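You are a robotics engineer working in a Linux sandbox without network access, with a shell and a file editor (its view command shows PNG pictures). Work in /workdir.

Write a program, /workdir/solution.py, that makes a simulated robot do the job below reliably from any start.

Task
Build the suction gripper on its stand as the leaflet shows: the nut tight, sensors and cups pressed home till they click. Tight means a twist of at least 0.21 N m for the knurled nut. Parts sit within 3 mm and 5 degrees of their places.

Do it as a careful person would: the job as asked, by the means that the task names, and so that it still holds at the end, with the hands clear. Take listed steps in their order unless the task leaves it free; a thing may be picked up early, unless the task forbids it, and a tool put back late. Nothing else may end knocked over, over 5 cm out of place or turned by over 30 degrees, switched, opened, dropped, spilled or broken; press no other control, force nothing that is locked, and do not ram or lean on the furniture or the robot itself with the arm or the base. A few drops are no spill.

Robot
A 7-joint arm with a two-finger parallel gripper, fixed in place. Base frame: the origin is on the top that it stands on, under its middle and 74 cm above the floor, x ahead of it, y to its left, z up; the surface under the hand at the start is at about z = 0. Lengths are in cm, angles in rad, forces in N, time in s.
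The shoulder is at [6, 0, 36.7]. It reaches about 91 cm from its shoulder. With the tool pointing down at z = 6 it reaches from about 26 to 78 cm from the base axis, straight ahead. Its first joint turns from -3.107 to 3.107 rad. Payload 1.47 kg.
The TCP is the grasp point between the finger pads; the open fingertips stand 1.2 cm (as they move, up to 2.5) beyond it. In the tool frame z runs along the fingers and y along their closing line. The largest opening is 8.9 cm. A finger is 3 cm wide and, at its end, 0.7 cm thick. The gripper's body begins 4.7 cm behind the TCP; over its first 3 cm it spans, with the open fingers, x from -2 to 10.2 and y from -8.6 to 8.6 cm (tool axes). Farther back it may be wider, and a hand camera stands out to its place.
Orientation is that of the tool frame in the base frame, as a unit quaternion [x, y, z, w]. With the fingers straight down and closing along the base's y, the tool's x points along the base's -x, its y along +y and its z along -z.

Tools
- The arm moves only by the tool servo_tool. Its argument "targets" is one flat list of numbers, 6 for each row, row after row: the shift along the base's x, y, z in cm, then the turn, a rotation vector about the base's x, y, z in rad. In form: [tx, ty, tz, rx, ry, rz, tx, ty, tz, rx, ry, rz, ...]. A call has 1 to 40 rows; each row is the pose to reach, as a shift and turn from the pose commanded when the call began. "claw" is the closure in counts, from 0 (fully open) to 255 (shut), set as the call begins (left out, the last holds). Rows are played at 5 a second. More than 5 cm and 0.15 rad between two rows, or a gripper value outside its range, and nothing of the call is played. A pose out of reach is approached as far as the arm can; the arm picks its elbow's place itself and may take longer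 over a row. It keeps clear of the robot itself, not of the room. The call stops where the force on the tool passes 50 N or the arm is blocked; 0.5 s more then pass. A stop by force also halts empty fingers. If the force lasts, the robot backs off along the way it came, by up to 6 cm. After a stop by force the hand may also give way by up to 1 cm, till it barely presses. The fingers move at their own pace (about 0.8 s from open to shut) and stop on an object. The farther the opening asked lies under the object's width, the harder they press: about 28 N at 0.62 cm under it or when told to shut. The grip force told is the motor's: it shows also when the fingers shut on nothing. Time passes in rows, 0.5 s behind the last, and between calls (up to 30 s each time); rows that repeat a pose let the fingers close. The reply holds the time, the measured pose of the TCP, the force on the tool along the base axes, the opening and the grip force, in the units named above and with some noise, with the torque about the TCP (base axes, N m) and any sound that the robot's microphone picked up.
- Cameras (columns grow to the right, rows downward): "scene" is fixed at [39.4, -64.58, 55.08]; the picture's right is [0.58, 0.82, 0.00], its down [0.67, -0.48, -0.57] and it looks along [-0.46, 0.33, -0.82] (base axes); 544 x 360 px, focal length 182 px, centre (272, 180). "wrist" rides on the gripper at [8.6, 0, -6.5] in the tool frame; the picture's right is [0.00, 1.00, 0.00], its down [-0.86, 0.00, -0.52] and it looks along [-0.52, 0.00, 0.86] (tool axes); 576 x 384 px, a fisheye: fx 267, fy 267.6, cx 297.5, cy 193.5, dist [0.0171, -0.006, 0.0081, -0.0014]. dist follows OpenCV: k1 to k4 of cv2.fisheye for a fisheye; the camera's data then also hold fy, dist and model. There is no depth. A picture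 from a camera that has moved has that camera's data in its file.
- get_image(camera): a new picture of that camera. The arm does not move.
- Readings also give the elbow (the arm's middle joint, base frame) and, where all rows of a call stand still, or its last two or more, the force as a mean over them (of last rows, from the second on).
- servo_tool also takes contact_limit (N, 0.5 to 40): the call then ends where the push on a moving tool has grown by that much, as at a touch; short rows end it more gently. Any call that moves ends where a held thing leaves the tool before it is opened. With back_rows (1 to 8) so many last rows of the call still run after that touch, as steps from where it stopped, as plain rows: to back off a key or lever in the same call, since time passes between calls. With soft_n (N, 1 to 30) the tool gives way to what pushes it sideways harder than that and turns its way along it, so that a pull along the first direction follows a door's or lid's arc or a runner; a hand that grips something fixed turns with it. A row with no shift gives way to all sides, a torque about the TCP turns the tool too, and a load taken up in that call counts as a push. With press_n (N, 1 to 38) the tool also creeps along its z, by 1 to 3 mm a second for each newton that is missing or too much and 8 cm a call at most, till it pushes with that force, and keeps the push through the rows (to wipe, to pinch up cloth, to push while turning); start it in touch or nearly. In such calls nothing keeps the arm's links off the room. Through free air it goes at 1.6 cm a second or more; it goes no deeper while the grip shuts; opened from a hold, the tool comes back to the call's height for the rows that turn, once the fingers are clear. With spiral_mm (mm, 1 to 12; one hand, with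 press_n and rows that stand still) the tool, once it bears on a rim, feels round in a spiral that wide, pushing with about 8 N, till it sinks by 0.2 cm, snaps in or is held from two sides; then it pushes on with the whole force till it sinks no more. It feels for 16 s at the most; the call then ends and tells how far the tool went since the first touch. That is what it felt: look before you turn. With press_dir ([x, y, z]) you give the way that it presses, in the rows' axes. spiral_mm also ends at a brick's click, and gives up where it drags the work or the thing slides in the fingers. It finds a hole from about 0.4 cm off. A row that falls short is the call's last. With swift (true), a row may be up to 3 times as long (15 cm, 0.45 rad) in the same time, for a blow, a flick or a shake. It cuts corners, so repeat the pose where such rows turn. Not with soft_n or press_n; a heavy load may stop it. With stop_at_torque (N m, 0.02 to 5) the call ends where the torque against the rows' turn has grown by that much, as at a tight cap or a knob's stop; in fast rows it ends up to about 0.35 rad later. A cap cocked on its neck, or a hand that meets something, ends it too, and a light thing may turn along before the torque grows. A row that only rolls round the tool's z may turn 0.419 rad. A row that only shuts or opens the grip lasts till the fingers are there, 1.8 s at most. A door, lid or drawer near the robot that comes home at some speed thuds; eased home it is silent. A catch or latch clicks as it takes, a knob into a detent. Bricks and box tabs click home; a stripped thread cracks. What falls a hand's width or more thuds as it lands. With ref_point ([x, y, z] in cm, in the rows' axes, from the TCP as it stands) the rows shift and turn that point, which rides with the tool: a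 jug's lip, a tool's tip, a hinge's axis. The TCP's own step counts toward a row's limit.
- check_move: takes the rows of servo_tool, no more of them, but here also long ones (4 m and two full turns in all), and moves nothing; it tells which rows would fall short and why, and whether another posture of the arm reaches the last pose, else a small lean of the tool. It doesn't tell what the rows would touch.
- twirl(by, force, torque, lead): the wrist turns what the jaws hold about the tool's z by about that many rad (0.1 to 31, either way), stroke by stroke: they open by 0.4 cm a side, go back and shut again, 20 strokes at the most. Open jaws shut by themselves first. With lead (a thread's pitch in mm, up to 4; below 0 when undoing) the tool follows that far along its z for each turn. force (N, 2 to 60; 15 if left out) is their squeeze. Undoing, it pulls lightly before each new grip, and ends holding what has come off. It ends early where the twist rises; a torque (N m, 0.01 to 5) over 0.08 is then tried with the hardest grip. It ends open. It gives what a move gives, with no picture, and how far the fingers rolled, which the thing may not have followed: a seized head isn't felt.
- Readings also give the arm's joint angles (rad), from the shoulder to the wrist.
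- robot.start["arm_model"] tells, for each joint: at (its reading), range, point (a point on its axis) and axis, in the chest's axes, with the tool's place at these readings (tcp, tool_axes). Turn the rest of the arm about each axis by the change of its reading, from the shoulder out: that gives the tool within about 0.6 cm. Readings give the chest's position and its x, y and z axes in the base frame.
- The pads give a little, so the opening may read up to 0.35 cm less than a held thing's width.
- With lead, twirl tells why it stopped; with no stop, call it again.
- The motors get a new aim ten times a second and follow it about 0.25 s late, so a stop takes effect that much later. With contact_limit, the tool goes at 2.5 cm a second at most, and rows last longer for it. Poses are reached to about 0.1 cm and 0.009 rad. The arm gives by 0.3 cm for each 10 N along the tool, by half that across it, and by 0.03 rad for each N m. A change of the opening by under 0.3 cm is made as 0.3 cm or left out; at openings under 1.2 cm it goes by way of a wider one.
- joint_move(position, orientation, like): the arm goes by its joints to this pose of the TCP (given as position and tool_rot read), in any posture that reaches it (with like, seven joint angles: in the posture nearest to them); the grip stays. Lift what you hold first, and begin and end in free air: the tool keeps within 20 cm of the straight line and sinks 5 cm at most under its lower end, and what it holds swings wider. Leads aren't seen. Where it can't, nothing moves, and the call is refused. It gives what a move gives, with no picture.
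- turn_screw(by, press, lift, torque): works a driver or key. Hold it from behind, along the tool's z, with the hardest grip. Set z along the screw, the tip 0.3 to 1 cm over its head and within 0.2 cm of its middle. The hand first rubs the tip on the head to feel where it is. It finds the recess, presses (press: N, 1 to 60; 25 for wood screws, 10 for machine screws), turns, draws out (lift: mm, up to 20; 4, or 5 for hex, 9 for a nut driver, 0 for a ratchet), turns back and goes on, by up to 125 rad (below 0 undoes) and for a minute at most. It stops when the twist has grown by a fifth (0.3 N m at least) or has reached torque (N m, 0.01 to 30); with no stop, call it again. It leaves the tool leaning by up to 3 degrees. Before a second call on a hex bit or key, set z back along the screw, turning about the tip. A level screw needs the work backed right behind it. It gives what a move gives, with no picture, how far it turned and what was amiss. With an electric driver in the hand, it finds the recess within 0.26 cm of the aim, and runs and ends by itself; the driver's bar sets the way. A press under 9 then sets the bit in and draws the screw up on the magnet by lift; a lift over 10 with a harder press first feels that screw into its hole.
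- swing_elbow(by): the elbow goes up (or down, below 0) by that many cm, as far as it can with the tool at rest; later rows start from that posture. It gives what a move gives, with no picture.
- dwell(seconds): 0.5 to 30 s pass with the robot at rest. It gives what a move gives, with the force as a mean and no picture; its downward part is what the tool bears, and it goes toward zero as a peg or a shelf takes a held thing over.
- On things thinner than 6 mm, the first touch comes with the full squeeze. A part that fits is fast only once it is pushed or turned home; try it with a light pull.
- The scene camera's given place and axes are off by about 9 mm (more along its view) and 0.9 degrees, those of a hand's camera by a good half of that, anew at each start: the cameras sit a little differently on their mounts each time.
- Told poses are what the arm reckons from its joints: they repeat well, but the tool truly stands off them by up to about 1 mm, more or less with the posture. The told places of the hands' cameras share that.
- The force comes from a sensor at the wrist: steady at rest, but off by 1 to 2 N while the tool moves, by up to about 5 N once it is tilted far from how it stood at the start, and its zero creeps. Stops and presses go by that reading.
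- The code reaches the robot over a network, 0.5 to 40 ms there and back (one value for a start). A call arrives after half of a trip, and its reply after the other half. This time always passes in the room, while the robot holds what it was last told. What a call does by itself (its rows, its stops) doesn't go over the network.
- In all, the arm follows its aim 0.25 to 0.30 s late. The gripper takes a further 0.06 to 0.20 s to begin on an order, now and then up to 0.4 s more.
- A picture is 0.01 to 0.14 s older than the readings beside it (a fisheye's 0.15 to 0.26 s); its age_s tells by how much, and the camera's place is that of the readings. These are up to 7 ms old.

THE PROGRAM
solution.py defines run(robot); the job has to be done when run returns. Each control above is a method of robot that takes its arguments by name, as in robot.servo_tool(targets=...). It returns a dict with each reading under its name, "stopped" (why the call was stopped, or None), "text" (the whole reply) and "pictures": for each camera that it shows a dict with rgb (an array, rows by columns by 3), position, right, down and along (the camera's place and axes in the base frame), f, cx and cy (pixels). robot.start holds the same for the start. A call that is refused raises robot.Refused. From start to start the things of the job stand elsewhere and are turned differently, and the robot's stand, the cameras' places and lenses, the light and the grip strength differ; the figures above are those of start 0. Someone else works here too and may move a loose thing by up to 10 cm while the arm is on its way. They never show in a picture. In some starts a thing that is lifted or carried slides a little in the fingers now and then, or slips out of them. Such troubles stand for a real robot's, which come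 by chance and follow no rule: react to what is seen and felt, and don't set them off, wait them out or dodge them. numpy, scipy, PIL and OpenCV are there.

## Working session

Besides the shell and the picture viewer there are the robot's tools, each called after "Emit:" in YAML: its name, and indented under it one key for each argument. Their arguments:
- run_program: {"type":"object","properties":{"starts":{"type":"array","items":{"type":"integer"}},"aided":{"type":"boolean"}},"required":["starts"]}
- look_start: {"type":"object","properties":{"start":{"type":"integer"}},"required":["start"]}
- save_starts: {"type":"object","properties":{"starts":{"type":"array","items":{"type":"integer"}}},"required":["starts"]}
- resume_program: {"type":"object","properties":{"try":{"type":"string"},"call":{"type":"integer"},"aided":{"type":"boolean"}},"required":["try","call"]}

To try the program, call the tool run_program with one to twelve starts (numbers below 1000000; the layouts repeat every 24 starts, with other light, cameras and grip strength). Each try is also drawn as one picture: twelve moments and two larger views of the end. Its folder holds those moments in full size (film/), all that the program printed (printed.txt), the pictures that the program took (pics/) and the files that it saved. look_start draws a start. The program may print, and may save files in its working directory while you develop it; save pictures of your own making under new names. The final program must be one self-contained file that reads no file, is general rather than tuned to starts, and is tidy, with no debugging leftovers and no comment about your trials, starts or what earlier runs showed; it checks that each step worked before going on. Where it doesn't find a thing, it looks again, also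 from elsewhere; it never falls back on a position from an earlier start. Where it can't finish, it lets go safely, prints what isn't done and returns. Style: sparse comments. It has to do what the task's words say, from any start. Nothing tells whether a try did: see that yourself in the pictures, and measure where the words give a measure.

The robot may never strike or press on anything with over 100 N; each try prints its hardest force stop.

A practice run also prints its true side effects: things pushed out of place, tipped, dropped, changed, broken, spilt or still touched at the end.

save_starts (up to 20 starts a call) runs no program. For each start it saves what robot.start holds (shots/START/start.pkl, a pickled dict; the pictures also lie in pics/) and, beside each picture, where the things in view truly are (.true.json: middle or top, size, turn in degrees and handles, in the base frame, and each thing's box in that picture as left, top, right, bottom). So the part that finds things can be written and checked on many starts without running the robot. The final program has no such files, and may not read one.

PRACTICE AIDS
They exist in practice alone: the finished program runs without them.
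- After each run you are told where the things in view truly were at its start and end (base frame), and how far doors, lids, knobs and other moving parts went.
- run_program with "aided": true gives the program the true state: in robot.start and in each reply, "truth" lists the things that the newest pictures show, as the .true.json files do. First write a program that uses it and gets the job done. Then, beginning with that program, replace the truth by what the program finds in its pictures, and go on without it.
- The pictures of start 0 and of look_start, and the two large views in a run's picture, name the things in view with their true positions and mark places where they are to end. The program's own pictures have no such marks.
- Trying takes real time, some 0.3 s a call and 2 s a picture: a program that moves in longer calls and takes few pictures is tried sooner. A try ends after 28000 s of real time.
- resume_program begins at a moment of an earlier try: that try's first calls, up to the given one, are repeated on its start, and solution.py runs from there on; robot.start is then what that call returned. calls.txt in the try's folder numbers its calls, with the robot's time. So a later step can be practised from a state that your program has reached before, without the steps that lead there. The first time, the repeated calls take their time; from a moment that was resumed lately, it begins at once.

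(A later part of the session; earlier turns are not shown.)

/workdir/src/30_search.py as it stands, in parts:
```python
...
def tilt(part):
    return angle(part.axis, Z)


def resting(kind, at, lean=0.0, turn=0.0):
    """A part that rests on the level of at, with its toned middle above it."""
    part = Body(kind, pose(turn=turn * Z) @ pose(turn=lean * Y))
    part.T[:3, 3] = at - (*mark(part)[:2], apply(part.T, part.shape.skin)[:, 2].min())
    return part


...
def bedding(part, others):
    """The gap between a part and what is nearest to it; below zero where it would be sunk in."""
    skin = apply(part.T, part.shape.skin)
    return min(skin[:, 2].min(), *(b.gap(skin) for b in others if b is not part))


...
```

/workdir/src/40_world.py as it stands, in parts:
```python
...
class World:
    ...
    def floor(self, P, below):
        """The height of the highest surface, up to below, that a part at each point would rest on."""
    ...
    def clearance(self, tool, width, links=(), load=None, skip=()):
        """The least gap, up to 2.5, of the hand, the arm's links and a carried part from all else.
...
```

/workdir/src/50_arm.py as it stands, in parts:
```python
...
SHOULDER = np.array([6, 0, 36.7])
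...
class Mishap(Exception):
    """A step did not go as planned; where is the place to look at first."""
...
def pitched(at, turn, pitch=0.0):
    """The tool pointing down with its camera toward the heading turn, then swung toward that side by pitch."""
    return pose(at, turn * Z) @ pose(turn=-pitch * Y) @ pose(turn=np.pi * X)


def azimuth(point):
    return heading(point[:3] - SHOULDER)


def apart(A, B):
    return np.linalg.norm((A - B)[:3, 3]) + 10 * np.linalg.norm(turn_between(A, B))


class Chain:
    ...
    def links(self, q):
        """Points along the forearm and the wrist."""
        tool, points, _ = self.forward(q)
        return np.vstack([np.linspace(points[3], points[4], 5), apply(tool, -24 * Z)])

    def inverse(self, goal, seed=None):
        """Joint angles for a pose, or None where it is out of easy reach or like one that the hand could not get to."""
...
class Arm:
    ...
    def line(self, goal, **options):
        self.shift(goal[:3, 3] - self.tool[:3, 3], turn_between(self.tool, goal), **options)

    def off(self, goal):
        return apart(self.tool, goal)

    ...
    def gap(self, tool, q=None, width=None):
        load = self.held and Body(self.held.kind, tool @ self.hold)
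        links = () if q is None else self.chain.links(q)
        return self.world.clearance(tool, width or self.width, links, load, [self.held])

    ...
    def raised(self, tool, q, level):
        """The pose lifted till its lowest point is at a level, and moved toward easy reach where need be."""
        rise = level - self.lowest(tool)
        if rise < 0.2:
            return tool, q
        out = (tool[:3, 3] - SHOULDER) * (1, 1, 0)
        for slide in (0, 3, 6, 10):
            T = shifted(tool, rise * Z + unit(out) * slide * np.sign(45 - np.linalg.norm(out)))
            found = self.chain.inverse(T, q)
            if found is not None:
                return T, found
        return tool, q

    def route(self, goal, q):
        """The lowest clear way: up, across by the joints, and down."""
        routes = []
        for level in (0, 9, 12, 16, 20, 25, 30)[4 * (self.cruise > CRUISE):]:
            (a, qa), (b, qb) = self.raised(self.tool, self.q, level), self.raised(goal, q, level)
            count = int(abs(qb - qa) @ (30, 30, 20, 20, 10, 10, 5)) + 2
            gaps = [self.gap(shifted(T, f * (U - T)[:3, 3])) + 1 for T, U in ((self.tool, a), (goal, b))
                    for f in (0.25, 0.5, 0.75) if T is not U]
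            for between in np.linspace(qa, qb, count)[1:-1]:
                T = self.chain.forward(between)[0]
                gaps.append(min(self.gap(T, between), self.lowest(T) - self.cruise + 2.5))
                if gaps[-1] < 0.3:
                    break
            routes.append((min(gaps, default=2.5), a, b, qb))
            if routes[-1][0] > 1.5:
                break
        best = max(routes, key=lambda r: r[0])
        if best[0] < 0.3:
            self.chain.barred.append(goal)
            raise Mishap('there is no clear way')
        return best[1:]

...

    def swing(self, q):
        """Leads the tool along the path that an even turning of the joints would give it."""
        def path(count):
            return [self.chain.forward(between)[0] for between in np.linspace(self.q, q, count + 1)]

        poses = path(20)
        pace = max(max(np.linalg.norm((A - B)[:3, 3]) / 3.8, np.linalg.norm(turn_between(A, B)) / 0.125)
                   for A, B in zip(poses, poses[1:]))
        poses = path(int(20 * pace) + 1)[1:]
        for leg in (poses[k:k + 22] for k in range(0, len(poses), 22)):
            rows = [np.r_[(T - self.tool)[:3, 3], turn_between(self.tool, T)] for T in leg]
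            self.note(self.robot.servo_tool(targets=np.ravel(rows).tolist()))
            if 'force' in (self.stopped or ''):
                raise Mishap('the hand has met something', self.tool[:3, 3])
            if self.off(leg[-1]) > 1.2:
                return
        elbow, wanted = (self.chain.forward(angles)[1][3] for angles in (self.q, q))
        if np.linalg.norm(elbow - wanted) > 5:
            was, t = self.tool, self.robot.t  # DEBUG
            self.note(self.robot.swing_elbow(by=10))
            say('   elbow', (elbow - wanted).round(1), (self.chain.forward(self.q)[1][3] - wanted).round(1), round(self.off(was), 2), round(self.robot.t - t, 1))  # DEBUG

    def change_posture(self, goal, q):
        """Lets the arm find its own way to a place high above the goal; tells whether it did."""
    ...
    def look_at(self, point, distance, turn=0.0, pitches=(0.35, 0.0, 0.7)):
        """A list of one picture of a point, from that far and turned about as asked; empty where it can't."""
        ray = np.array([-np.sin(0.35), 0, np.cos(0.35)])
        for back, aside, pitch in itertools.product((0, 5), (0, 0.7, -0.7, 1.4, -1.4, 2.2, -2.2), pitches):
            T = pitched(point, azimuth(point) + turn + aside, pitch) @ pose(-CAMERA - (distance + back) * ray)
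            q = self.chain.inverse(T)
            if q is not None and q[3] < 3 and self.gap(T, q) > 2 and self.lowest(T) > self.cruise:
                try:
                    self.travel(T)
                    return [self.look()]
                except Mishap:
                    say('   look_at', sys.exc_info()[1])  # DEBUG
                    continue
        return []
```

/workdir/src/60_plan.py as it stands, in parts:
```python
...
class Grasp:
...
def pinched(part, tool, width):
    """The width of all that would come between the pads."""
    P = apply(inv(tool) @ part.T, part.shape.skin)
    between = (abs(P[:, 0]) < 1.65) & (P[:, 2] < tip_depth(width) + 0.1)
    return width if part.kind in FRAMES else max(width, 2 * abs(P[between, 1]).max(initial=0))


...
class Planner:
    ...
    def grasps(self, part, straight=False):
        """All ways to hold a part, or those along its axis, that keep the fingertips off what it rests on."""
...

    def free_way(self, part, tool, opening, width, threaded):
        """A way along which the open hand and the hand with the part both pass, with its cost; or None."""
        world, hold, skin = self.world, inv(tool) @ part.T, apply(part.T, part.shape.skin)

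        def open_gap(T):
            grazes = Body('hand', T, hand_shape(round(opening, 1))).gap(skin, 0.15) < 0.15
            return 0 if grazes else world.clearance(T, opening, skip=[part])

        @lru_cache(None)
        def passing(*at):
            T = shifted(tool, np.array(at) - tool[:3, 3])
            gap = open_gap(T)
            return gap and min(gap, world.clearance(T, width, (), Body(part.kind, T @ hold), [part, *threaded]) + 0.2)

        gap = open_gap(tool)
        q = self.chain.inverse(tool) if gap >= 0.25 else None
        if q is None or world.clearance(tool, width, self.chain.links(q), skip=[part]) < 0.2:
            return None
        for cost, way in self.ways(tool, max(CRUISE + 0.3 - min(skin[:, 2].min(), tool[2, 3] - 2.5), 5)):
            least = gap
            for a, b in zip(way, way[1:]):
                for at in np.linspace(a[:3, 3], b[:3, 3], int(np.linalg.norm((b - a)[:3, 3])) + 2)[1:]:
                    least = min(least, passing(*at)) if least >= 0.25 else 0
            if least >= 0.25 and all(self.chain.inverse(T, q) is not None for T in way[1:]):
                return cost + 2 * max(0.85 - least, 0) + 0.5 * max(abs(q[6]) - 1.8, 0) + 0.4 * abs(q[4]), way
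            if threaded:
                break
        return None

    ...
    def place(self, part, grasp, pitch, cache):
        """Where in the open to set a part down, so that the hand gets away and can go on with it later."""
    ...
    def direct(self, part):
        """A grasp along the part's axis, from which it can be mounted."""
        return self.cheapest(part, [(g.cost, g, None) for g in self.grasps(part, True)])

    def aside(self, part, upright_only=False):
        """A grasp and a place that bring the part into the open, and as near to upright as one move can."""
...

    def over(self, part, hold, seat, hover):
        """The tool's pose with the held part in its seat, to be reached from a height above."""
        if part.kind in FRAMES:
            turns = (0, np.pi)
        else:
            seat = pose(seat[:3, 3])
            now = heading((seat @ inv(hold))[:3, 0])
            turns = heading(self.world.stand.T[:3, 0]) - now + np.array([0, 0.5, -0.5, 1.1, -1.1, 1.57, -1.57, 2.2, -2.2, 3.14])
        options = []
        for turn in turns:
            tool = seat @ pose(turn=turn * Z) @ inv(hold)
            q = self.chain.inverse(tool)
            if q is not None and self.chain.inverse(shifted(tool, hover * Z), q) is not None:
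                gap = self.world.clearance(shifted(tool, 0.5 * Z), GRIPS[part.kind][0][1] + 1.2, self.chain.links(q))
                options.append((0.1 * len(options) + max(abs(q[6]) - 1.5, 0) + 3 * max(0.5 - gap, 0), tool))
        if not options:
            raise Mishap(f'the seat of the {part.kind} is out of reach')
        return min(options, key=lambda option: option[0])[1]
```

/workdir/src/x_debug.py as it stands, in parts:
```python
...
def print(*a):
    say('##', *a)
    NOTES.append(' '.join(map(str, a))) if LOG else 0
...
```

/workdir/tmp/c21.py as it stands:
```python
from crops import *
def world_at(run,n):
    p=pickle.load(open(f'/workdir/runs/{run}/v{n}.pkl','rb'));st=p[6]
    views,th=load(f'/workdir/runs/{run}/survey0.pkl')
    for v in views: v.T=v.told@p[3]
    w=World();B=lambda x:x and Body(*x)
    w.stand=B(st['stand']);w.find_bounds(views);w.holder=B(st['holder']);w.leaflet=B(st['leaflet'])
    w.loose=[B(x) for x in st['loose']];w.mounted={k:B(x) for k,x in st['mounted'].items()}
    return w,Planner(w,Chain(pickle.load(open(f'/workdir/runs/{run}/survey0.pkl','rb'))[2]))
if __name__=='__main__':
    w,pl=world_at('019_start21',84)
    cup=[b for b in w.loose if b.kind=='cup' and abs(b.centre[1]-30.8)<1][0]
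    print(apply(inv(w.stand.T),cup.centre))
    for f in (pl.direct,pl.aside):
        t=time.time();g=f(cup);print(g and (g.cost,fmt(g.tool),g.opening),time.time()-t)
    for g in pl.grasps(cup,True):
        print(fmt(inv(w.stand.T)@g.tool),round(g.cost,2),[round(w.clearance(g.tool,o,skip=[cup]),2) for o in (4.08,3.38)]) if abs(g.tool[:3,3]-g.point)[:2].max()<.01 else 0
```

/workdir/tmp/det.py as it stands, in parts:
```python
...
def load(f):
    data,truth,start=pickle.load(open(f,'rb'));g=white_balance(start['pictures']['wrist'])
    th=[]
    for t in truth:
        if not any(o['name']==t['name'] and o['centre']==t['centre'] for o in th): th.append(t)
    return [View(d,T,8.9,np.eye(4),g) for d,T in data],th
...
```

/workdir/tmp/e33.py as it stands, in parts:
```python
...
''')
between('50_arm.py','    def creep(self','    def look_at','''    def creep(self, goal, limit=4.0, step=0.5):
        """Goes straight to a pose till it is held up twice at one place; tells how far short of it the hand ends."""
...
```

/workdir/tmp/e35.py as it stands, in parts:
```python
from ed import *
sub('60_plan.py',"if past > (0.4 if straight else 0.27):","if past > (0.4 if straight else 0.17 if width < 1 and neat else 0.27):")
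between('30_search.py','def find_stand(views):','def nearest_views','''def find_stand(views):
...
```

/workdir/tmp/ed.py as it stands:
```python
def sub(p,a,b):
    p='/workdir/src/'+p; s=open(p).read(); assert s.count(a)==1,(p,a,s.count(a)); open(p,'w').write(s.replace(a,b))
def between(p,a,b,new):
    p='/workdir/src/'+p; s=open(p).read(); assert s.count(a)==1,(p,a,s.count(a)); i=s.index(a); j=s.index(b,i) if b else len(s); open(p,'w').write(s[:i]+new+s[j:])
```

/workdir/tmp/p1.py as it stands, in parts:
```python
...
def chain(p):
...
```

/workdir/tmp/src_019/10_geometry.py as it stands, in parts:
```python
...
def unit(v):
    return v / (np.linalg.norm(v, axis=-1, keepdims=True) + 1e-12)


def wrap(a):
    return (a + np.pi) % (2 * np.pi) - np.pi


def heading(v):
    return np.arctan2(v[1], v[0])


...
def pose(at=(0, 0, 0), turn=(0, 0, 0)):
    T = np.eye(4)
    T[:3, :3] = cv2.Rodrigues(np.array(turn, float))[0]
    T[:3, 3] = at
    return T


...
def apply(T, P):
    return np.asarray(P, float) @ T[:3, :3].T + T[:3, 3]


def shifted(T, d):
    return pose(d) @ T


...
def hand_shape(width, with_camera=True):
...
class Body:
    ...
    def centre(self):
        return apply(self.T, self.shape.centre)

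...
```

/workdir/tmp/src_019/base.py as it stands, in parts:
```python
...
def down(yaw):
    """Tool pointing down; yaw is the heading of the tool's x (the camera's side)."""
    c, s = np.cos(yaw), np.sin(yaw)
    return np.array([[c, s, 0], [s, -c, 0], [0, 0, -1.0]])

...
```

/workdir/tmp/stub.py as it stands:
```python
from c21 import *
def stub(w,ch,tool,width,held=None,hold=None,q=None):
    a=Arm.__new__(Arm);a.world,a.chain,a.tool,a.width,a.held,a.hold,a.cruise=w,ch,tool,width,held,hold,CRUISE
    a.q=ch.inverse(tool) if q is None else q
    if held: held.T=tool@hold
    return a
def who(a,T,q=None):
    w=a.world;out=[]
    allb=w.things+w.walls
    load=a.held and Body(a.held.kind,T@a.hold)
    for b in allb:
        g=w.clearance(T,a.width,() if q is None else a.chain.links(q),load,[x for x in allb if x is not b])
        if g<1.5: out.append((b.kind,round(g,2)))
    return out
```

Emit:
resume_program:
  try: "024_start41"
  call: 377
  aided: true

```text
start 41: the program ran to its end; ended at 693 s after 25 calls; force stops 0; side effects: none; picture: runs/029_start41/film.png
truly, at the start (base frame, cm): carrier frame middle [24.0, -11.6, 1.2], turned -3.0 degrees; guide frame middle [15.6, -26.4, 0.5], turned 4.0 degrees; cup stem middle [49.4, -19.5, 3.2], turned -11.0 degrees; cup stem middle [83.5, -8.9, 3.2], turned -120.0 degrees; cup stem middle [63.5, -0.1, 3.2], turned -49.0 degrees; cup stem middle [51.3, -4.5, 3.2], turned 129.0 degrees; suction cup middle [62.1, -10.7, 2.7], turned -179.0 degrees; suction cup middle [78.2, -23.5, 1.1], turned 38.0 degrees; suction cup middle [40.4, -21.9, 1.1], turned 3.0 degrees; suction cup middle [68.1, -28.2, 1.1], turned 41.0 degrees; board sensor middle [49.3, -38.9, 2.0], turned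 77.0 degrees; board sensor middle [71.9, -35.2, 2.0], turned -22.0 degrees; knurled nut middle [49.1, -28.9, 0.8], turned 169.0 degrees
truly, at the end (base frame, cm): carrier frame middle [43.0, -13.5, 7.4], turned 0.0 degrees; guide frame middle [42.9, -13.5, 9.1], turned 0.0 degrees; cup stem middle [48.5, -9.3, 9.4], turned -124.0 degrees; cup stem middle [48.5, -17.7, 9.4], turned -54.0 degrees; cup stem middle [37.5, -9.2, 9.4], turned 146.0 degrees; suction cup middle [37.5, -17.7, 12.9], turned -168.0 degrees; suction cup middle [78.2, -23.5, 1.1], turned 38.0 degrees; suction cup middle [37.5, -9.2, 12.9], turned 51.0 degrees; suction cup middle [48.5, -17.7, 12.9], turned 68.0 degrees; board sensor middle [37.4, -13.5, 10.4], turned 122.0 degrees; board sensor middle [48.4, -13.5, 10.4], turned 7.0 degrees; knurled nut middle [43.0, -13.5, 10.1], turned 175.0 degrees; parts holder middle [66.0, -14.5, 0.8], turned 0.0 degrees; leaflet middle [44.9, 12.7, 13.3], turned 1.0 degrees
open [48.69, -17.73, 14.64] [-0.1, -0.5, 0.3] 4.37 0.1 [('stem', [48.5, -17.7, 9.4], 0), (' cup', [48.5, -17.7, 13.0], 0)]
up [48.61, -17.71, 17.55] [-0.1, -0.7, 0.3] 0.0 21.0 [('stem', [48.5, -17.7, 9.4], 0), (' cup', [48.5, -17.7, 13.0], 0)]
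touch [48.58, -17.69, 16.6] [-0.5, -0.3, 1.1] 0.0 20.3 [('stem', [48.5, -17.7, 9.4], 0), (' cup', [48.5, -17.7, 13.0], 0)]
[] [-2.5, 0.6, 6.4]
0 [48.62, -17.72, 16.58] [-2.4, 0.5, 6.4] 0.0 20.0 [('stem', [48.5, -17.8, 9.4], 0), (' cup', [48.5, -17.8, 13.0], 0)]
[] [-4.4, 1.2, 10.5]
1 [48.67, -17.76, 16.59] [-4.4, 1.3, 10.5] 0.0 19.8 [('stem', [48.5, -17.8, 9.4], 1), (' cup', [48.6, -17.8, 13.0], 1)]
[] [-5.8, 1.1, 14.1]
2 [48.68, -17.76, 16.57] [-5.7, 1.2, 14.1] 0.0 20.0 [('stem', [48.5, -17.8, 9.4], 1), (' cup', [48.6, -17.8, 13.0], 1)]
['heard: snap'] [-6.9, 2.5, 18.7]
3 [48.65, -17.78, 16.5] [-6.8, 2.5, 18.6] 0.0 20.0 [('stem', [48.5, -17.8, 9.4], 1), (' cup', [48.5, -17.8, 12.9], 1)]
up [48.53, -17.69, 19.59] [0.1, -0.5, -0.1] 0.0 21.6 [('stem', [48.5, -17.7, 9.4], 0), (' cup', [48.5, -17.7, 12.9], 0)]
```

```bash
cd /workdir && cat src/30_search.py; cat tmp/ed.py
```

```text
# ---------------------------------------------------------------- finding things

class Map:
    """The views laid onto a grid over the table, in the axes of a frame."""

    def __init__(self, frame, x, y, step, views, cover=()):
        self.frame, self.step, self.views = frame, step, views
        self.x, self.y = np.meshgrid(np.arange(*x, step), np.arange(*y, step))
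        self.points = apply(frame, np.dstack([self.x, self.y, 0 * self.x]))
        self.open = [view.unhidden(cover) for view in views]

    def layer(self, tone, z, unseen=0.0):
        """The mean of a tone over the views that see each point at height z."""
        P = self.points + np.multiply.outer(z, Z)
        total, weight = 0.01 * unseen, 0.01
        for view, mask in zip(self.views, self.open):
            uv = view.project(P)
            w = view.inside(uv) * view.sample(mask, uv) * 900 / ((P - view.eye) ** 2).sum(2)
            total, weight = total + w * view.sample(view.tones[tone], uv), weight + w
        return (total / weight).astype(np.float32)

    def peaks(self, layer, pattern, radius, turns, count, apart, allowed=True):
        """Where a pattern fits best; pattern(P) gives pairs of a region and its weight."""
        ticks = np.arange(-round(radius / self.step), round(radius / self.step) + 1) * self.step
        P = np.dstack([*np.meshgrid(ticks, ticks), np.zeros((len(ticks),) * 2)]).reshape(-1, 3)
        scores = []
        for turn in turns:
            kernel = sum(w * region / region.sum() for region, w in pattern(apply(pose(turn=-turn * Z), P)))
            scores.append(cv2.filter2D(layer, -1, kernel.reshape(len(ticks), -1).astype(np.float32)))
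        best, which, out = np.where(allowed, np.max(scores, 0), 0), np.argmax(scores, 0), []
        while len(out) < count and best.max() > 0.1:
            at = np.unravel_index(best.argmax(), best.shape)
            out.append((best[at], self.frame @ pose((self.x[at], self.y[at], 0), turns[which[at]] * Z)))
            best[np.hypot(self.x - self.x[at], self.y - self.y[at]) < apart] = 0
        return out


def section(kind, z):
    def pattern(P):
        d = SHAPES[kind].distances(P + z * Z).min(1)
        return (d < 0, 1), ((d > 0.5) & (d < 1.6), -1)
    return pattern


def leaflet_foot(P):
    x, y = abs(P[:, 0]), P[:, 1]
    strip = (y > 0.2) & (y < 1.7)
    return (strip & (x < 21), 1), ((y < -0.2) & (y > -1.7) & (x < 21), -0.6), (strip & (x > 21) & (x < 24), -0.4)


ON_TABLE = (1.5, 1.5, 0.02, 0, 0, 0.12)
ASKEW = (1.5, 1.5, 1.5, 0.2, 0.2, 0.2)
WIDE_SPANS = (8, 6, 4, 3, 2, 2)


def find_flat(kind, grid, tone, z, others, count=3):
    """The best fit of a thing that lies flat on the table and looks the same after half a turn."""
    found = [Body(kind, T) for _, T in grid.peaks(grid.layer(tone, z), section(kind, z - 0.1), 15,
                                                  np.arange(0, np.pi, np.pi / 36), count, 6)]
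    for body in found:
        fit(body, nearest_views(grid.views, body.centre, 4), others, ON_TABLE, WIDE_SPANS)
    return max(found, key=lambda b: b.score * min(b.seen, 60), default=None)


def find_askew(kind, grid, tone, others):
    """Fits of a frame that has come to rest at any height and tilt, from a random search through the tone."""
    volume = np.pad(np.dstack([grid.layer(tone, z) for z in np.arange(0, 15, grid.step)]).swapaxes(0, 1), 1)
    corner = np.array([grid.x.min(), grid.y.min(), 0]) - grid.step
    P = np.array(list(itertools.product(np.arange(-8, 8.1), np.arange(-7, 7.1), [0.0])))
    (inside, _), (outside, _) = section(kind, 0.4)(P)
    weights = (inside / inside.sum() - outside / outside.sum())[inside | outside]
    random, count, odds = np.random.default_rng(0), 40000, volume.ravel().astype(float) ** 6 + 1e-12
    R = Rotation.from_euler('ZYZ', random.random((count, 3)) ** (1, 2, 1) * (2 * np.pi, np.pi / 2, np.pi))
    cells = np.unravel_index(random.choice(odds.size, count, p=odds / odds.sum()), volume.shape)
    at = corner + grid.step * np.column_stack(cells) - R.apply(random.choice(P[inside], count))
    for spread in (1, 0.8, 0.6, 0.4, 0.3, 0.2, 0):
        Q = P[inside | outside] @ R.as_matrix().swapaxes(1, 2) + at[:, None]
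        score = ndimage.map_coordinates(volume, ((Q - corner) / grid.step).T, order=1).T @ weights
        best = np.repeat(np.argsort(-score)[:300], 20)
        jitter = spread * random.normal(size=(len(best), 6)) * (np.arange(len(best)) % 20 > 0)[:, None]
        at, R = at[best] + jitter[:, :3], Rotation.from_rotvec(0.15 * jitter[:, 3:]) * R[best]
    starts = []
    for T in (grid.frame @ pose(p, turn) @ pose(-0.4 * Z) for p, turn in zip(at[::20], R[::20].as_rotvec())):
        if len(starts) < 4 and all(np.linalg.norm((T - U)[:3, 3]) + 5 * angle(T[:3, 2], U[:3, 2]) > 1.5 for U in starts):
            starts.append(T)
    return [fit(Body(kind, T), nearest_views(grid.views, T[:3, 3], 5), others, ASKEW, (12, 10, 8, 6, 4, 3, 2, 2))
            for T in starts]


def turned_over(frame, views, others):
    T = frame.T @ pose(2 * frame.shape.half[0, 2] * Z, np.pi * X)
    return fit(Body(frame.kind, T), nearest_views(views, frame.centre, 4), others, (0.3, 0.3, 0.3, 0.02, 0.02, 0.02))


def face_checked(guide, views, others):
    """The guide, turned over where the red round its two large holes tells so: on top, dark grommets cover it."""
    agreement = 0
    for view, (x, y) in itertools.product(views, GROMMETS):
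        facing = unit(apply(inv(guide.T), view.eye) - (x, y, 0.4))[2]
        P = np.vstack([ring(r, 0.9 * (facing > 0), 12, (x, y + along)) for r, along in ((0.85, 0), (0.4, 2.2), (0.4, -2.2))])
        uv = view.project(apply(guide.T, P))[None]
        hole, *bar = view.sample(view.tones[SCARLET], uv).reshape(3, -1).mean(1)
        if min(bar) > 0.7 and view.inside(uv).all() and view.shows(apply(guide.T, (x, y, 0.4))):
            agreement += ramp(abs(facing), 0.5, 0.8) * np.sign(facing) * (0.65 - hole / min(bar))
    return turned_over(guide, views, others) if agreement < -0.1 else guide


def find_leaflet(frame, views):
    grid = Map(frame, (-40, 40), (0, 36), 0.5, views)
    found = grid.peaks(grid.layer(SOLID, 0.4, 0.5), leaflet_foot, 25, np.arange(-0.2, 0.21, 0.02), 1, 5,
                       (abs(grid.x) < 10) & (grid.y > 10) & (grid.y < 26))
    score, T = found[0] if found else (0, frame @ pose(17 * Y))
    leaflet = Body('leaflet', T @ pose(turn=(np.pi / 2 - 0.47) * X))
    leaflet.score = score
    return leaflet


def find_stand(views):
    """The stand as the newest view shows it, with its y toward the leaflet."""
    plinth = [Body('plinth', np.eye(4))]
    stand = find_flat('stand', Map(np.eye(4), (-50, 85), (-85, 85), 0.5, views[-1:], plinth), SOLID, 1.0, plinth, 5)
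    if stand and merit(stand) < 0.55:
        stand = max((fit(Body('stand', stand.T @ pose(turn=turn * Z)), views[-1:], plinth, ON_TABLE, WIDE_SPANS)
                     for turn in np.arange(12) * np.pi / 12), key=merit)
    if stand:
        stand.T = max(stand.T, stand.T @ pose(turn=np.pi * Z), key=lambda T: find_leaflet(T, views).score)
    return stand


def unvisited(views):
    """A point well within the table and in easy reach, far from where the camera has been."""
    grid = Map(np.eye(4), (-50, 85), (-85, 85), 2, views)
    table = ndimage.binary_closing(grid.layer(SOLID, 0, 1) < 0.35, iterations=4)
    room = grid.step * ndimage.distance_transform_edt(table)
    reach = np.linalg.norm((grid.points - SHOULDER)[..., :2], axis=2)
    distance = np.min([np.linalg.norm((grid.points - view.eye)[..., :2], axis=2) for view in views], 0)
    value = np.minimum(room, 14) - np.maximum(abs(reach - 48) - 10, 0) + 0.1 * distance
    return grid.points.reshape(-1, 3)[value.argmax()]


def nearest_views(views, point, count):
    return sorted((v for v in views if v.shows(point)), key=lambda v: np.linalg.norm(v.eye - point))[:count]


# Each small part's tone, where that lies along its axis, and the tilts at which the part comes to rest.
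LOOKS = {'stem': (YELLOW, 1.62, (0, 1.69)), 'sensor': (ORANGE, 2.7, (0, 1.66, 1.29, np.pi)),
         'cup': (BLACK, 1.2, (0, 1.34, np.pi)), 'nut': (LIGHT, 1.1, (0, np.pi / 2, np.pi))}


def mark(part):
    return apply(part.T, LOOKS[part.kind][1] * Z) if part.kind in LOOKS else part.centre


def tilt(part):
    return angle(part.axis, Z)


def resting(kind, at, lean=0.0, turn=0.0):
    """A part that rests on the level of at, with its toned middle above it."""
    part = Body(kind, pose(turn=turn * Z) @ pose(turn=lean * Y))
    part.T[:3, 3] = at - (*mark(part)[:2], apply(part.T, part.shape.skin)[:, 2].min())
    return part


def settled(part):
    """The pose into which a part sinks when it is let go on the table."""
    rest = min(LOOKS[part.kind][2] if part.kind in LOOKS else (0, np.pi / 2, np.pi), key=lambda lean: abs(lean - tilt(part)))
    T = nudged(part.T, np.r_[0 * Z, (rest - tilt(part)) * unit(np.cross(Z, part.axis))], mark(part))
    return shifted(T, -apply(T, part.shape.skin)[:, 2].min() * Z)


def spot(P):
    return (r < 0.6, 1), ((r > 1.7) & (r < 2.3), -0.8)


def rim(P):
    return ((r > 1.15) & (r < 1.5), 1), ((r > 0.7) & (r < 1.0), -0.6), ((r > 1.8) & (r < 2.2), -0.4)


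def dot(P):
    return (r < 0.4, 1), ((r > 0.7) & (r < 1.2), -1)


def clues(kind):
    """What gives a part away: a tone, its pattern and its height."""
    tone, _, leans = LOOKS[kind]
    spots = [(tone, spot, mark(resting(kind, 0 * Z, lean))[2]) for lean in leans[:2]]
    return spots + {'nut': [(HOLE, dot, 1.5), (EDGE, rim, 1.4)], 'cup': [(EDGE, rim, 2.2)]}.get(kind, [])


def bedding(part, others):
    """The gap between a part and what is nearest to it; below zero where it would be sunk in."""
    skin = apply(part.T, part.shape.skin)
    return min(skin[:, 2].min(), *(b.gap(skin) for b in others if b is not part))


def shaft_turns(at, views):
    """The two likeliest headings of a lying stem's shaft, from its collar."""
    turns = np.arange(120) * np.pi / 60
    strips = [(x, y, 0.7 - 0.11 * x) for y in (0, -0.8, 0.8) for x in np.arange(1.2, 4.5, 0.3)]
    P = at + np.array([apply(pose(turn=turn * Z), strips) for turn in turns])
    tone = sum((view.sample(view.tones[SOLID], view.project(P)) for view in views), 0 * P[..., 0])
    ridge = ndimage.gaussian_filter1d(tone.reshape(len(turns), 3, -1).mean(2) @ (1, -0.5, -0.5), 1, mode='wrap')
    peaks = np.where(ridge == ndimage.maximum_filter1d(ridge, 15, mode='wrap'), ridge, -9)
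    return turns[np.argsort(-peaks)[:2]]


def best_rest(kind, at, views, others):
    """Tries each way in which the part can rest near a point."""
    def settle(start, spread, spans=(6, 4, 3, 2)):
        return fit(start, views, others, spread, spans)

    def value(part):
        return merit(part) + min(bedding(part, others) + 0.2, 0)

    views, found = nearest_views(views, at, 4), []
    for lean in LOOKS[kind][2]:
        lying = np.sin(lean) > 0.1
        for turn in np.arange(0, 6.28, np.pi / 3) if lying else [0]:
            found.append(settle(resting(kind, at, lean, turn), (0.5, 0.5, 0.03, 0, 0, 0.5 * lying)))
        for turn in shaft_turns(at, views) if lying and kind == 'stem' else ():
            found.append(settle(resting(kind, at, lean, turn), (0.3, 0.3, 0.03, 0, 0, 0.02)))
        if found[0].score > 0.85:
            break
    best = max(found, key=value)
    if 0.2 < best.score < 0.65:
        starts = [Body(kind, shifted(b.T, d)) for b in {best, found[0]} for d in ring(0.6, n=5)]
        best = max([best] + [settle(b, (0.5, 0.5, 0.03, 0, 0, 0.3 * (np.sin(tilt(b)) > 0.1))) for b in starts], key=value)
    found.sort(key=merit, reverse=True)
    if found[0].score > 0.25 and value(best) < 0.65 and len(views) > 1:
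        starts = [Body(kind, b.T) for b in {best, *found[:3]}]
        starts += [resting(kind, at * (1, 1, 0) + max(at[2] - 1, 0.2) * Z, 0.45, k * np.pi / 2) for k in range(4)]
        leaning = max((settle(b, (0.5, 0.5, 0.4, 0.25, 0.25, 0.25), (6, 4, 3, 3, 2, 2)) for b in starts), key=value)
        if value(leaning) > value(best) + 0.12:
            return leaning
    return best


def merit(part):
    return part.score * part.seen / (part.seen + 5) - 0.04 * (tilt(part) > 0.1)
def sub(p,a,b):
    p='/workdir/src/'+p; s=open(p).read(); assert s.count(a)==1,(p,a,s.count(a)); open(p,'w').write(s.replace(a,b))
def between(p,a,b,new):
    p='/workdir/src/'+p; s=open(p).read(); assert s.count(a)==1,(p,a,s.count(a)); i=s.index(a); j=s.index(b,i) if b else len(s); open(p,'w').write(s[:i]+new+s[j:])
```

```bash
cd /workdir/tmp && cat > e1.py <<'E'
from ed import *
sub('50_arm.py',"""            found = self.chain.inverse(T, q)
            if found is not None:
                return T, found
""","""            for found in (self.chain.inverse(T, seed) for seed in (q, None)):
                if found is not None:
                    return T, found
""")
sub('50_arm.py','''        """The lowest clear way: up, across by the joints, and down."""''','''        """The lowest clear way up, across by the joints, and down: its two corners and their joint angles, or None."""''')
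between('50_arm.py',"            routes.append((min(gaps","    def swing(self",'''            routes.append((min(gaps, default=2.5), a, b, qa, qb))
            if routes[-1][0] > 1.5:
                break
        gap, *corners = max(routes, key=lambda r: r[0])
        return corners if gap >= 0.3 else None

    def travel(self, goal, detour=True):
        q = self.chain.inverse(goal)
        if q is None:
            raise Mishap('a place is out of reach')
        route = self.route(goal, q)
        if detour and not route:
            say('   detour', self.q.round(2), fmt(self.tool), fmt(goal))  # DEBUG
            for T in (self.tool, goal):
                self.travel(drawn_in(T), False)
            route = self.route(goal, q)
        if not route:
            self.chain.barred.append(goal)
            raise Mishap('there is no clear way')
        a, b, qa, qb = route
        if self.off(a) > 0.3:
            self.line(a)
        self.swing(qa, qb)
        if self.off(b) < 2 or self.change_posture(goal, q):
            self.line(goal, rest=2)
        say('   posture', (self.q - q).round(2), q.round(2)) if abs(self.q - q).max() > 0.9 else 0  # DEBUG
        if self.off(goal) > 0.6:
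            self.chain.barred.append(goal)
            raise Mishap('the arm did not get there')

''')
sub('50_arm.py',"    def swing(self, q):","    def swing(self, start, q):")
sub('50_arm.py',"for between in np.linspace(self.q, q, count + 1)]","for between in np.linspace(start, q, count + 1)]")
sub('50_arm.py',"def apart(A, B):",'''def drawn_in(tool):
    """A pose high up and near the base, on the same side of it."""
    turn = azimuth(tool[:, 3])
    return pitched(SHOULDER + (36 * np.cos(turn), 36 * np.sin(turn), -7), turn)


def apart(A, B):''')
sub('50_arm.py',"""                    say('   look_at', sys.exc_info()[1])  # DEBUG
                    continue
""","""                    say('   look_at', sys.exc_info()[1])  # DEBUG
                    continue
""")
E
python e1.py
cat > cover.py <<'E'
from stub import *
import sys
def sample(w,kind,rng):
    while True:
        at=apply(w.stand.T,(rng.uniform(-11,11),rng.uniform(-9,9),0))
        leans=LOOKS[kind][2]; lean=leans[1] if rng.random()<0.75 else rng.choice(leans)
        p=resting(kind,at+w.floor(at,2.0)*Z,lean,rng.uniform(0,6.28))
        if bedding(p,w.things)>-0.08: return p
        if lean==leans[1] and kind in('stem','sensor') and rng.random()<0.3:
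            for l in np.arange(0.9,2.3,0.1):
                p=resting(kind,at*(1,1,0),l,rng.uniform(0,6.28))
                if -0.08<min(b.gap(apply(p.T,p.shape.skin)) for b in w.things)<0.1 and abs(l-lean)>.15 and abs(l-lean)<.6: return p
def staged(w,kind):
    frames={'stand':w.stand.T};w.mounted={};w.loose=[]
    n={'stem':3,'nut':6,'sensor':8,'cup':11}[kind]
    for step in STEPS[:n]:
        b=Body(step[0],frames[step[1]]@pose(step[2]));frames[step[0]]=b.T;w.mounted[step]=b
if __name__=='__main__':
    out=[]
    for run in sys.argv[2:]:
        n=sorted(int(f.split('/v')[-1][:-4]) for f in glob.glob(f'/workdir/runs/{run}/v*.pkl'))[-1]
        w,pl=world_at(run,n);rng=np.random.default_rng(n)
        for kind in ('stem','nut','sensor','cup'):
            staged(w,kind);res=''
            for k in range(10):
                p=sample(w,kind,rng);w.loose=[p];t=time.time()
                ok=pl.direct(p) or pl.aside(p)
                res+='.' if ok else 'X'
                out.append((run,n,kind,p.T,bool(ok),time.time()-t));w.loose=[]
            print(run,kind,res,flush=True)
    pickle.dump(out,open(sys.argv[1],'wb'))
E
export OMP_NUM_THREADS=1 OPENBLAS_NUM_THREADS=1
(timeout 560 python cover.py cv1.pkl 024_start33 024_start42 > cv1.txt 2>&1 &) ; timeout 560 python cover.py cv2.pkl 024_start25 024_start38; sleep 15; cat cv1.txt
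```

```text
024_start25 stem .....X....
024_start25 nut .X....X.XX
024_start25 sensor X.X.X..X..
024_start25 cup ..X.......
024_start38 stem XXX.XXXXXX
024_start38 nut .XXX.XX...
024_start38 sensor X.X..X..X.
024_start38 cup ...X.XX...
024_start33 stem XX...X..X.
024_start33 nut .X.X....X.
024_start33 sensor ....XX..X.
024_start33 cup ....X.....
024_start42 stem ...X.....X
024_start42 nut ..X.......
024_start42 sensor X......X.X
024_start42 cup .X......XX
```

```bash
cd /workdir/tmp && cat > e2.py <<'E'
from ed import *
sub('60_plan.py','''    def free_way(self, part, tool, opening, width, threaded):
        """A way along which the open hand and the hand with the part both pass, with its cost; or None."""''',
'''    def free_way(self, part, tool, opening, width, threaded=()):
        """A way along which the open hand passes, and the hand with the part gripped at width; with its cost, or None."""''')
sub('60_plan.py','''            return gap and min(gap, world.clearance(T, width, (), Body(part.kind, T @ hold), [part, *threaded]) + 0.2)
''','''            if gap > 0 and width:
                return min(gap, world.clearance(T, width, (), Body(part.kind, T @ hold), [part, *threaded]) + 0.2)
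            return gap
''')
sub('60_plan.py','''    def over(self, part, hold, seat, hover):''','''    def pushes(self, part):
        """The level shifts that are open to a part, each with the room that it gains by it."""
        others = [b for b in self.world.things + self.world.walls if b is not part]
        skin = apply(part.T, part.shape.skin) + 0.25 * Z

        def room(shift):
            return np.mean([min(b.gap((part.centre + shift + z * Z)[None], 10) for b in others) for z in (0, 3, 6)])

        for k in range(16):
            along = (self.world.stand.T @ pose(turn=k * np.pi / 8 * Z))[:3, 0]
            for length in range(1, 8):
                if min(b.gap(skin + length * along) for b in others) < -0.2:
                    break
                gain = room(length * along) - room(0)
                if length % 2 and gain > 0.3:
                    yield length * along, gain

    def stroke(self, part):
        """A push of the shut fingers that brings a part nearer to the open; it ends at the pose given as place."""
        hand, skin, options = hand_shape(0.0), apply(part.T, part.shape.skin), []
        level = min(part.centre[2], skin[:, 2].min() + 0.9)
        for (push, gain), turn, pitch, higher in itertools.product(
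                self.pushes(part), np.arange(-6, 6) * np.pi / 6, np.arange(-4, 7) * 0.17, (-0.3, 0.1, 0.45)):
            tool = pitched(0 * Z, heading(push) + turn, pitch)
            wedge = abs(np.cos(turn) * pitch)
            options.append((abs(pitch) + 1.5 * wedge + 2 * max(higher, 0) - min(gain, 4), push, tool, higher))
        for _, push, tool, higher in sorted(options, key=lambda option: option[0]):
            P = apply(tool, hand.skin)
            tip = P[P[:, 2] < P[:, 2].min() + 0.3].mean(0)
            tool = shifted(tool, (*(part.centre - tip)[:2], level + higher - P[:, 2].min()))
            end = shifted(tool, push - 1.5 * unit(push))
            if self.world.clearance(end, 0, skip=[part]) < 0.25:
                continue
            for _ in range(20):
                tool = shifted(tool, -0.3 * unit(push))
                if self.world.clearance(tool, 0, skip=[part]) < 0.25 or Body('hand', tool, hand).gap(skin) > 0.3:
                    break
            found = self.free_way(part, tool, 0, 0)
            if found and self.chain.inverse(end) is not None:
                return Grasp(tool, 0, part.centre, found[0], way=found[1], place=end)
        return None

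    def over(self, part, hold, seat, hover):''')
E
python e2.py
cat > cover2.py <<'E'
from cover import *
data=pickle.load(open(sys.argv[1],'rb'));ws={}
for run,n,kind,T,ok,t0 in data:
    if ok: continue
    if run not in ws: ws[run]=world_at(run,n)
    w,pl=ws[run];staged(w,kind);p=Body(kind,T);w.loose=[p];t=time.time()
    s=pl.stroke(p);t=time.time()-t
    S=inv(w.stand.T)
    txt=''
    if s:
        d=(s.place-s.tool)[:3,3];txt=f'push {(S[:3,:3]@d).round(1)} pitch {np.degrees(np.arcsin(s.tool[2,0])):.0f} rel {np.degrees(wrap(heading(s.tool[:3,0])-heading(d))):.0f} legs {len(s.way)}'
    print(run[4:],kind,apply(S,p.centre).round(1),f'tilt {np.degrees(tilt(p)):.0f} to {np.degrees(heading(S[:3,:3]@p.axis)):.0f} t {t0:.0f} {t:.0f}',txt,flush=True)
E
export OMP_NUM_THREADS=1 OPENBLAS_NUM_THREADS=1
(timeout 560 python cover2.py cv1.pkl > cv1.txt 2>&1 &) ; timeout 560 python cover2.py cv2.pkl; sleep 5; cat cv1.txt
```

```text
start25 stem [-9.   1.7  1.3] tilt 109 to -80 t 25 2 push [-3.5  8.4  0. ] pitch 39 rel -90 legs 4
start25 nut [-4.5  6.4  1.3] tilt 90 to 140 t 4 9 push [2.3 1.  0. ] pitch 58 rel -30 legs 4
start25 nut [-5.4  3.5  2.3] tilt 90 to -114 t 4 7 
start25 nut [-3.7 -4.7  2.3] tilt 90 to 93 t 4 8 
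start25 nut [ 7.  -0.3  1.8] tilt 90 to -26 t 4 1 
start25 sensor [ 4.2 -2.5  1.8] tilt 95 to 31 t 5 3 
start25 sensor [-5.1 -4.1  1.8] tilt 95 to 124 t 6 9 
start25 sensor [1.2 3.4 1.8] tilt 95 to -171 t 4 4 
start25 sensor [-0.7  4.2  1.8] tilt 95 to -144 t 4 5 
start25 cup [-4.5  6.7  1. ] tilt 77 to 114 t 2 7 
start38 stem [9.5 0.3 0.7] tilt 97 to -87 t 8 0 push [0.  9.7 0. ] pitch -10 rel -90 legs 2
start38 stem [-7.3 -8.7  0.7] tilt 97 to -125 t 19 2 push [-7.   2.9  0. ] pitch -29 rel 30 legs 2
start38 stem [-5.8 -7.4  0.7] tilt 97 to -37 t 7 7 push [ 3.4 -1.4  0. ] pitch 19 rel 90 legs 2
start38 stem [-6.4 -5.6  0.7] tilt 97 to 106 t 7 7 push [ 1.8 -1.8  0. ] pitch -39 rel -90 legs 4
start38 stem [-4.6  3.6  1.8] tilt 97 to 59 t 2 5 
start38 stem [ 2.7 -6.2  0.7] tilt 97 to -154 t 3 7 
start38 stem [5.8 0.7 1.8] tilt 97 to -60 t 3 6 
start38 stem [-2.3 -8.   0.7] tilt 97 to -172 t 3 11 push [ 0.5 -0.5  0. ] pitch 39 rel -150 legs 4
start38 stem [-2.4 -3.1  1.8] tilt 97 to 1 t 3 5 
start38 nut [-6.6  0.7  2. ] tilt 90 to -141 t 4 7 
start38 nut [5.  1.6 2.5] tilt 90 to 137 t 3 5 
start38 nut [-2.3 -9.1  1.3] tilt 90 to 148 t 5 4 push [ 3.6 -1.5  0. ] pitch 29 rel 180 legs 2
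start38 nut [ 1.5 -4.2  2.5] tilt 90 to 118 t 3 5 
start38 nut [5.3 2.6 2.5] tilt 90 to 39 t 3 6 
start38 sensor [-1.5 -4.   2. ] tilt 95 to -147 t 4 5 
start38 sensor [ 5.1 -7.   0.8] tilt 95 to 6 t 7 10 
start38 sensor [-1.6 -7.5  0.8] tilt 95 to 61 t 5 7 
start38 sensor [ 7.7 -5.   0.8] tilt 95 to 99 t 25 1 push [-0.  -8.8  0. ] pitch -29 rel 90 legs 4
start38 cup [2.3 8.  1.1] tilt 180 to 165 t 7 3 
start38 cup [-4.   6.7  1. ] tilt 77 to -64 t 2 5 
start38 cup [-3.9  4.2  2.2] tilt 77 to 75 t 2 5 
start33 stem [-6.8  5.4  0.7] tilt 97 to -119 t 4 1 push [0.  6.2 0. ] pitch -39 rel 90 legs 4
start33 stem [-2.5  6.2  0.7] tilt 97 to 162 t 2 4 push [0.  2.7 0. ] pitch -29 rel -60 legs 4
start33 stem [-3.  -4.8  1.6] tilt 97 to -120 t 2 7 
start33 stem [-7.4 -4.3  0.7] tilt 97 to -109 t 3 6 push [-0.9  0.9  0. ] pitch 49 rel -60 legs 4
start33 nut [-7.8 -2.2  0.8] tilt 180 to 106 t 4 2 push [-0.  -7.9  0. ] pitch 29 rel 90 legs 4
start33 nut [2.7 4.  2.3] tilt 90 to 146 t 3 4 
start33 nut [3.3 2.1 2.3] tilt 90 to 24 t 3 4 
start33 sensor [-4.4 -1.3  1.8] tilt 95 to 152 t 4 4 
start33 sensor [2.3 4.2 1.8] tilt 95 to -55 t 4 5 
start33 sensor [-1.1 -3.6  1.8] tilt 95 to 156 t 4 5 
start33 cup [ 4.5 -2.6  2. ] tilt 77 to -145 t 3 6 
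start42 stem [ 3.6 -1.   1.7] tilt 97 to -140 t 3 5 
start42 stem [-4.2 -2.6  1.7] tilt 97 to 169 t 3 5 
start42 nut [-4.3 -1.8  2.3] tilt 90 to -83 t 3 4 
start42 sensor [2.  5.2 1.2] tilt 69 to -148 t 7 6 
start42 sensor [-4.6 -5.1  1.4] tilt 115 to -180 t 9 3 push [-7.9  3.3  0. ] pitch 58 rel -90 legs 2
start42 sensor [2.8 5.1 2. ] tilt 0 to 0 t 5 6 
start42 cup [-3.7  6.6  1. ] tilt 77 to -75 t 2 6 
start42 cup [-0.1 -4.2  2.1] tilt 77 to -159 t 2 5 
start42 cup [4.6 6.3 1. ] tilt 77 to 10 t 3 9 
```

```bash
cd /workdir/tmp && cat > cover3.py <<'E'
from cover import *
from collections import Counter
data=pickle.load(open(sys.argv[1],'rb'));ws={}
for run,n,kind,T,ok,t0 in data:
    if ok: continue
    if run not in ws: ws[run]=world_at(run,n);print(run,fmt(ws[run][0].stand.T),(inv(ws[run][0].stand.T)@ws[run][0].leaflet.T)[:3,3].round(0), apply(inv(ws[run][0].stand.T),SHOULDER).round(0))
    w,pl=ws[run];staged(w,kind);p=Body(kind,T);w.loose=[p];c=Counter();S=inv(w.stand.T)
    skin=apply(p.T,p.shape.skin)
    for g in pl.grasps(p):
        op=pinched(p,g.tool,g.width)+0.8
        if op>OPEN: continue
        if w.clearance(g.tool,op,skip=[p,w.leaflet,w.plinth,w.holder]+w.walls)<0.25 or Body('hand',g.tool,hand_shape(round(op,1))).gap(skin,0.15)<0.15: continue
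        if w.clearance(g.tool,op,skip=[p])<0.25: c['env']+=1;continue
        q=pl.chain.inverse(g.tool)
        if q is None: c['ik']+=1;continue
        if w.clearance(g.tool,g.width,pl.chain.links(q),skip=[p])<0.2: c['links']+=1;continue
        if c['way']>12: continue
        c['ok' if pl.free_way(p,g.tool,op,g.width) else 'way']+=1
        if c['ok']>3: break
    print(' ',kind,apply(S,p.centre).round(1),f'tilt {np.degrees(tilt(p)):.0f} to {np.degrees(heading(S[:3,:3]@p.axis)):.0f}',dict(c),flush=True)
E
export OMP_NUM_THREADS=1 OPENBLAS_NUM_THREADS=1
(timeout 560 python cover3.py cv1.pkl > cv1.txt 2>&1 &) ; timeout 560 python cover3.py cv2.pkl; sleep 5; cat cv1.txt
```

```text
024_start25 [47.82 21.35 -0.01] yaw -0.0 tilt 0 [-0. 16.  0.] [-42. -21.  37.]
  stem [-9.   1.7  1.3] tilt 109 to -80 {'env': 31, 'ik': 2, 'ok': 4, 'way': 1}
  nut [-4.5  6.4  1.3] tilt 90 to 140 {'env': 165, 'ik': 13, 'way': 2}
  nut [-5.4  3.5  2.3] tilt 90 to -114 {'env': 18, 'links': 3, 'way': 4}
  nut [-3.7 -4.7  2.3] tilt 90 to 93 {'ik': 1, 'links': 4, 'way': 2}
  nut [ 7.  -0.3  1.8] tilt 90 to -26 {'env': 71, 'ik': 24, 'way': 2}
  sensor [ 4.2 -2.5  1.8] tilt 95 to 31 {'ik': 5, 'env': 9}
  sensor [-5.1 -4.1  1.8] tilt 95 to 124 {'ik': 46, 'env': 13, 'links': 76, 'way': 8, 'ok': 4}
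  sensor [1.2 3.4 1.8] tilt 95 to -171 {}
  sensor [-0.7  4.2  1.8] tilt 95 to -144 {'env': 6}
  cup [-4.5  6.7  1. ] tilt 77 to 114 {'env': 118}
024_start38 [31.57  2.04  0.19] yaw -90.0 tilt 0 [-3. 13.  0.] [  2. -26.  37.]
  stem [9.5 0.3 0.7] tilt 97 to -87 {'env': 22, 'way': 2, 'ik': 43, 'ok': 4}
  stem [-7.3 -8.7  0.7] tilt 97 to -125 {'env': 93, 'way': 12, 'ok': 4, 'ik': 9}
  stem [-5.8 -7.4  0.7] tilt 97 to -37 {'env': 130, 'ik': 8, 'ok': 4, 'links': 7, 'way': 7}
  stem [-6.4 -5.6  0.7] tilt 97 to 106 {'env': 271, 'ik': 11, 'links': 26, 'way': 13}
  stem [-4.6  3.6  1.8] tilt 97 to 59 {'env': 20, 'ik': 14, 'links': 1}
  stem [ 2.7 -6.2  0.7] tilt 97 to -154 {'ik': 3, 'env': 62, 'links': 19}
  stem [5.8 0.7 1.8] tilt 97 to -60 {'env': 14, 'ik': 8, 'links': 5}
  stem [-2.3 -8.   0.7] tilt 97 to -172 {'ik': 10, 'env': 175, 'way': 3}
  stem [-2.4 -3.1  1.8] tilt 97 to 1 {'env': 4}
  nut [-6.6  0.7  2. ] tilt 90 to -141 {'ik': 41, 'ok': 2, 'way': 4, 'env': 1}
  nut [5.  1.6 2.5] tilt 90 to 137 {}
  nut [-2.3 -9.1  1.3] tilt 90 to 148 {'env': 630, 'ik': 67, 'way': 9}
  nut [ 1.5 -4.2  2.5] tilt 90 to 118 {}
  nut [5.3 2.6 2.5] tilt 90 to 39 {'env': 4}
  sensor [-1.5 -4.   2. ] tilt 95 to -147 {}
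  sensor [ 5.1 -7.   0.8] tilt 95 to 6 {'ik': 25, 'env': 426, 'way': 7, 'links': 12, 'ok': 2}
  sensor [-1.6 -7.5  0.8] tilt 95 to 61 {'env': 429}
  sensor [ 7.7 -5.   0.8] tilt 95 to 99 {'env': 3, 'way': 9, 'links': 5, 'ok': 4}
  cup [2.3 8.  1.1] tilt 180 to 165 {'env': 281}
  cup [-4.   6.7  1. ] tilt 77 to -64 {'env': 80}
  cup [-3.9  4.2  2.2] tilt 77 to 75 {'env': 6}
024_start33 [33.09 26.5  -0.01] yaw 0.0 tilt 0 [ 2. 16.  0.] [-27. -26.  37.]
  stem [-6.8  5.4  0.7] tilt 97 to -119 {'env': 21, 'links': 4, 'ok': 4}
  stem [-2.5  6.2  0.7] tilt 97 to 162 {'way': 2, 'env': 29, 'ik': 5}
  stem [-3.  -4.8  1.6] tilt 97 to -120 {'env': 5, 'way': 2}
  stem [-7.4 -4.3  0.7] tilt 97 to -109 {'env': 36, 'way': 3, 'ik': 1, 'links': 8, 'ok': 2}
  nut [-7.8 -2.2  0.8] tilt 180 to 106 {'env': 5}
  nut [2.7 4.  2.3] tilt 90 to 146 {}
  nut [3.3 2.1 2.3] tilt 90 to 24 {}
  sensor [-4.4 -1.3  1.8] tilt 95 to 152 {'env': 2}
  sensor [2.3 4.2 1.8] tilt 95 to -55 {'env': 8}
  sensor [-1.1 -3.6  1.8] tilt 95 to 156 {'links': 1}
  cup [ 4.5 -2.6  2. ] tilt 77 to -145 {}
024_start42 [ 31.39 -37.88   0.01] yaw -90.1 tilt 0 [-3. 15. -0.] [-38. -25.  37.]
  stem [ 3.6 -1.   1.7] tilt 97 to -140 {'ik': 1, 'env': 2}
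  stem [-4.2 -2.6  1.7] tilt 97 to 169 {'way': 1, 'links': 2, 'ik': 1, 'env': 1}
  nut [-4.3 -1.8  2.3] tilt 90 to -83 {}
  sensor [2.  5.2 1.2] tilt 69 to -148 {'env': 26, 'ik': 5}
  sensor [-4.6 -5.1  1.4] tilt 115 to -180 {'ik': 20, 'links': 29, 'ok': 4}
  sensor [2.8 5.1 2. ] tilt 0 to 0 {'env': 25}
  cup [-3.7  6.6  1. ] tilt 77 to -75 {'env': 82}
  cup [-0.1 -4.2  2.1] tilt 77 to -159 {}
  cup [4.6 6.3 1. ] tilt 77 to 10 {'ik': 2, 'env': 74}
```

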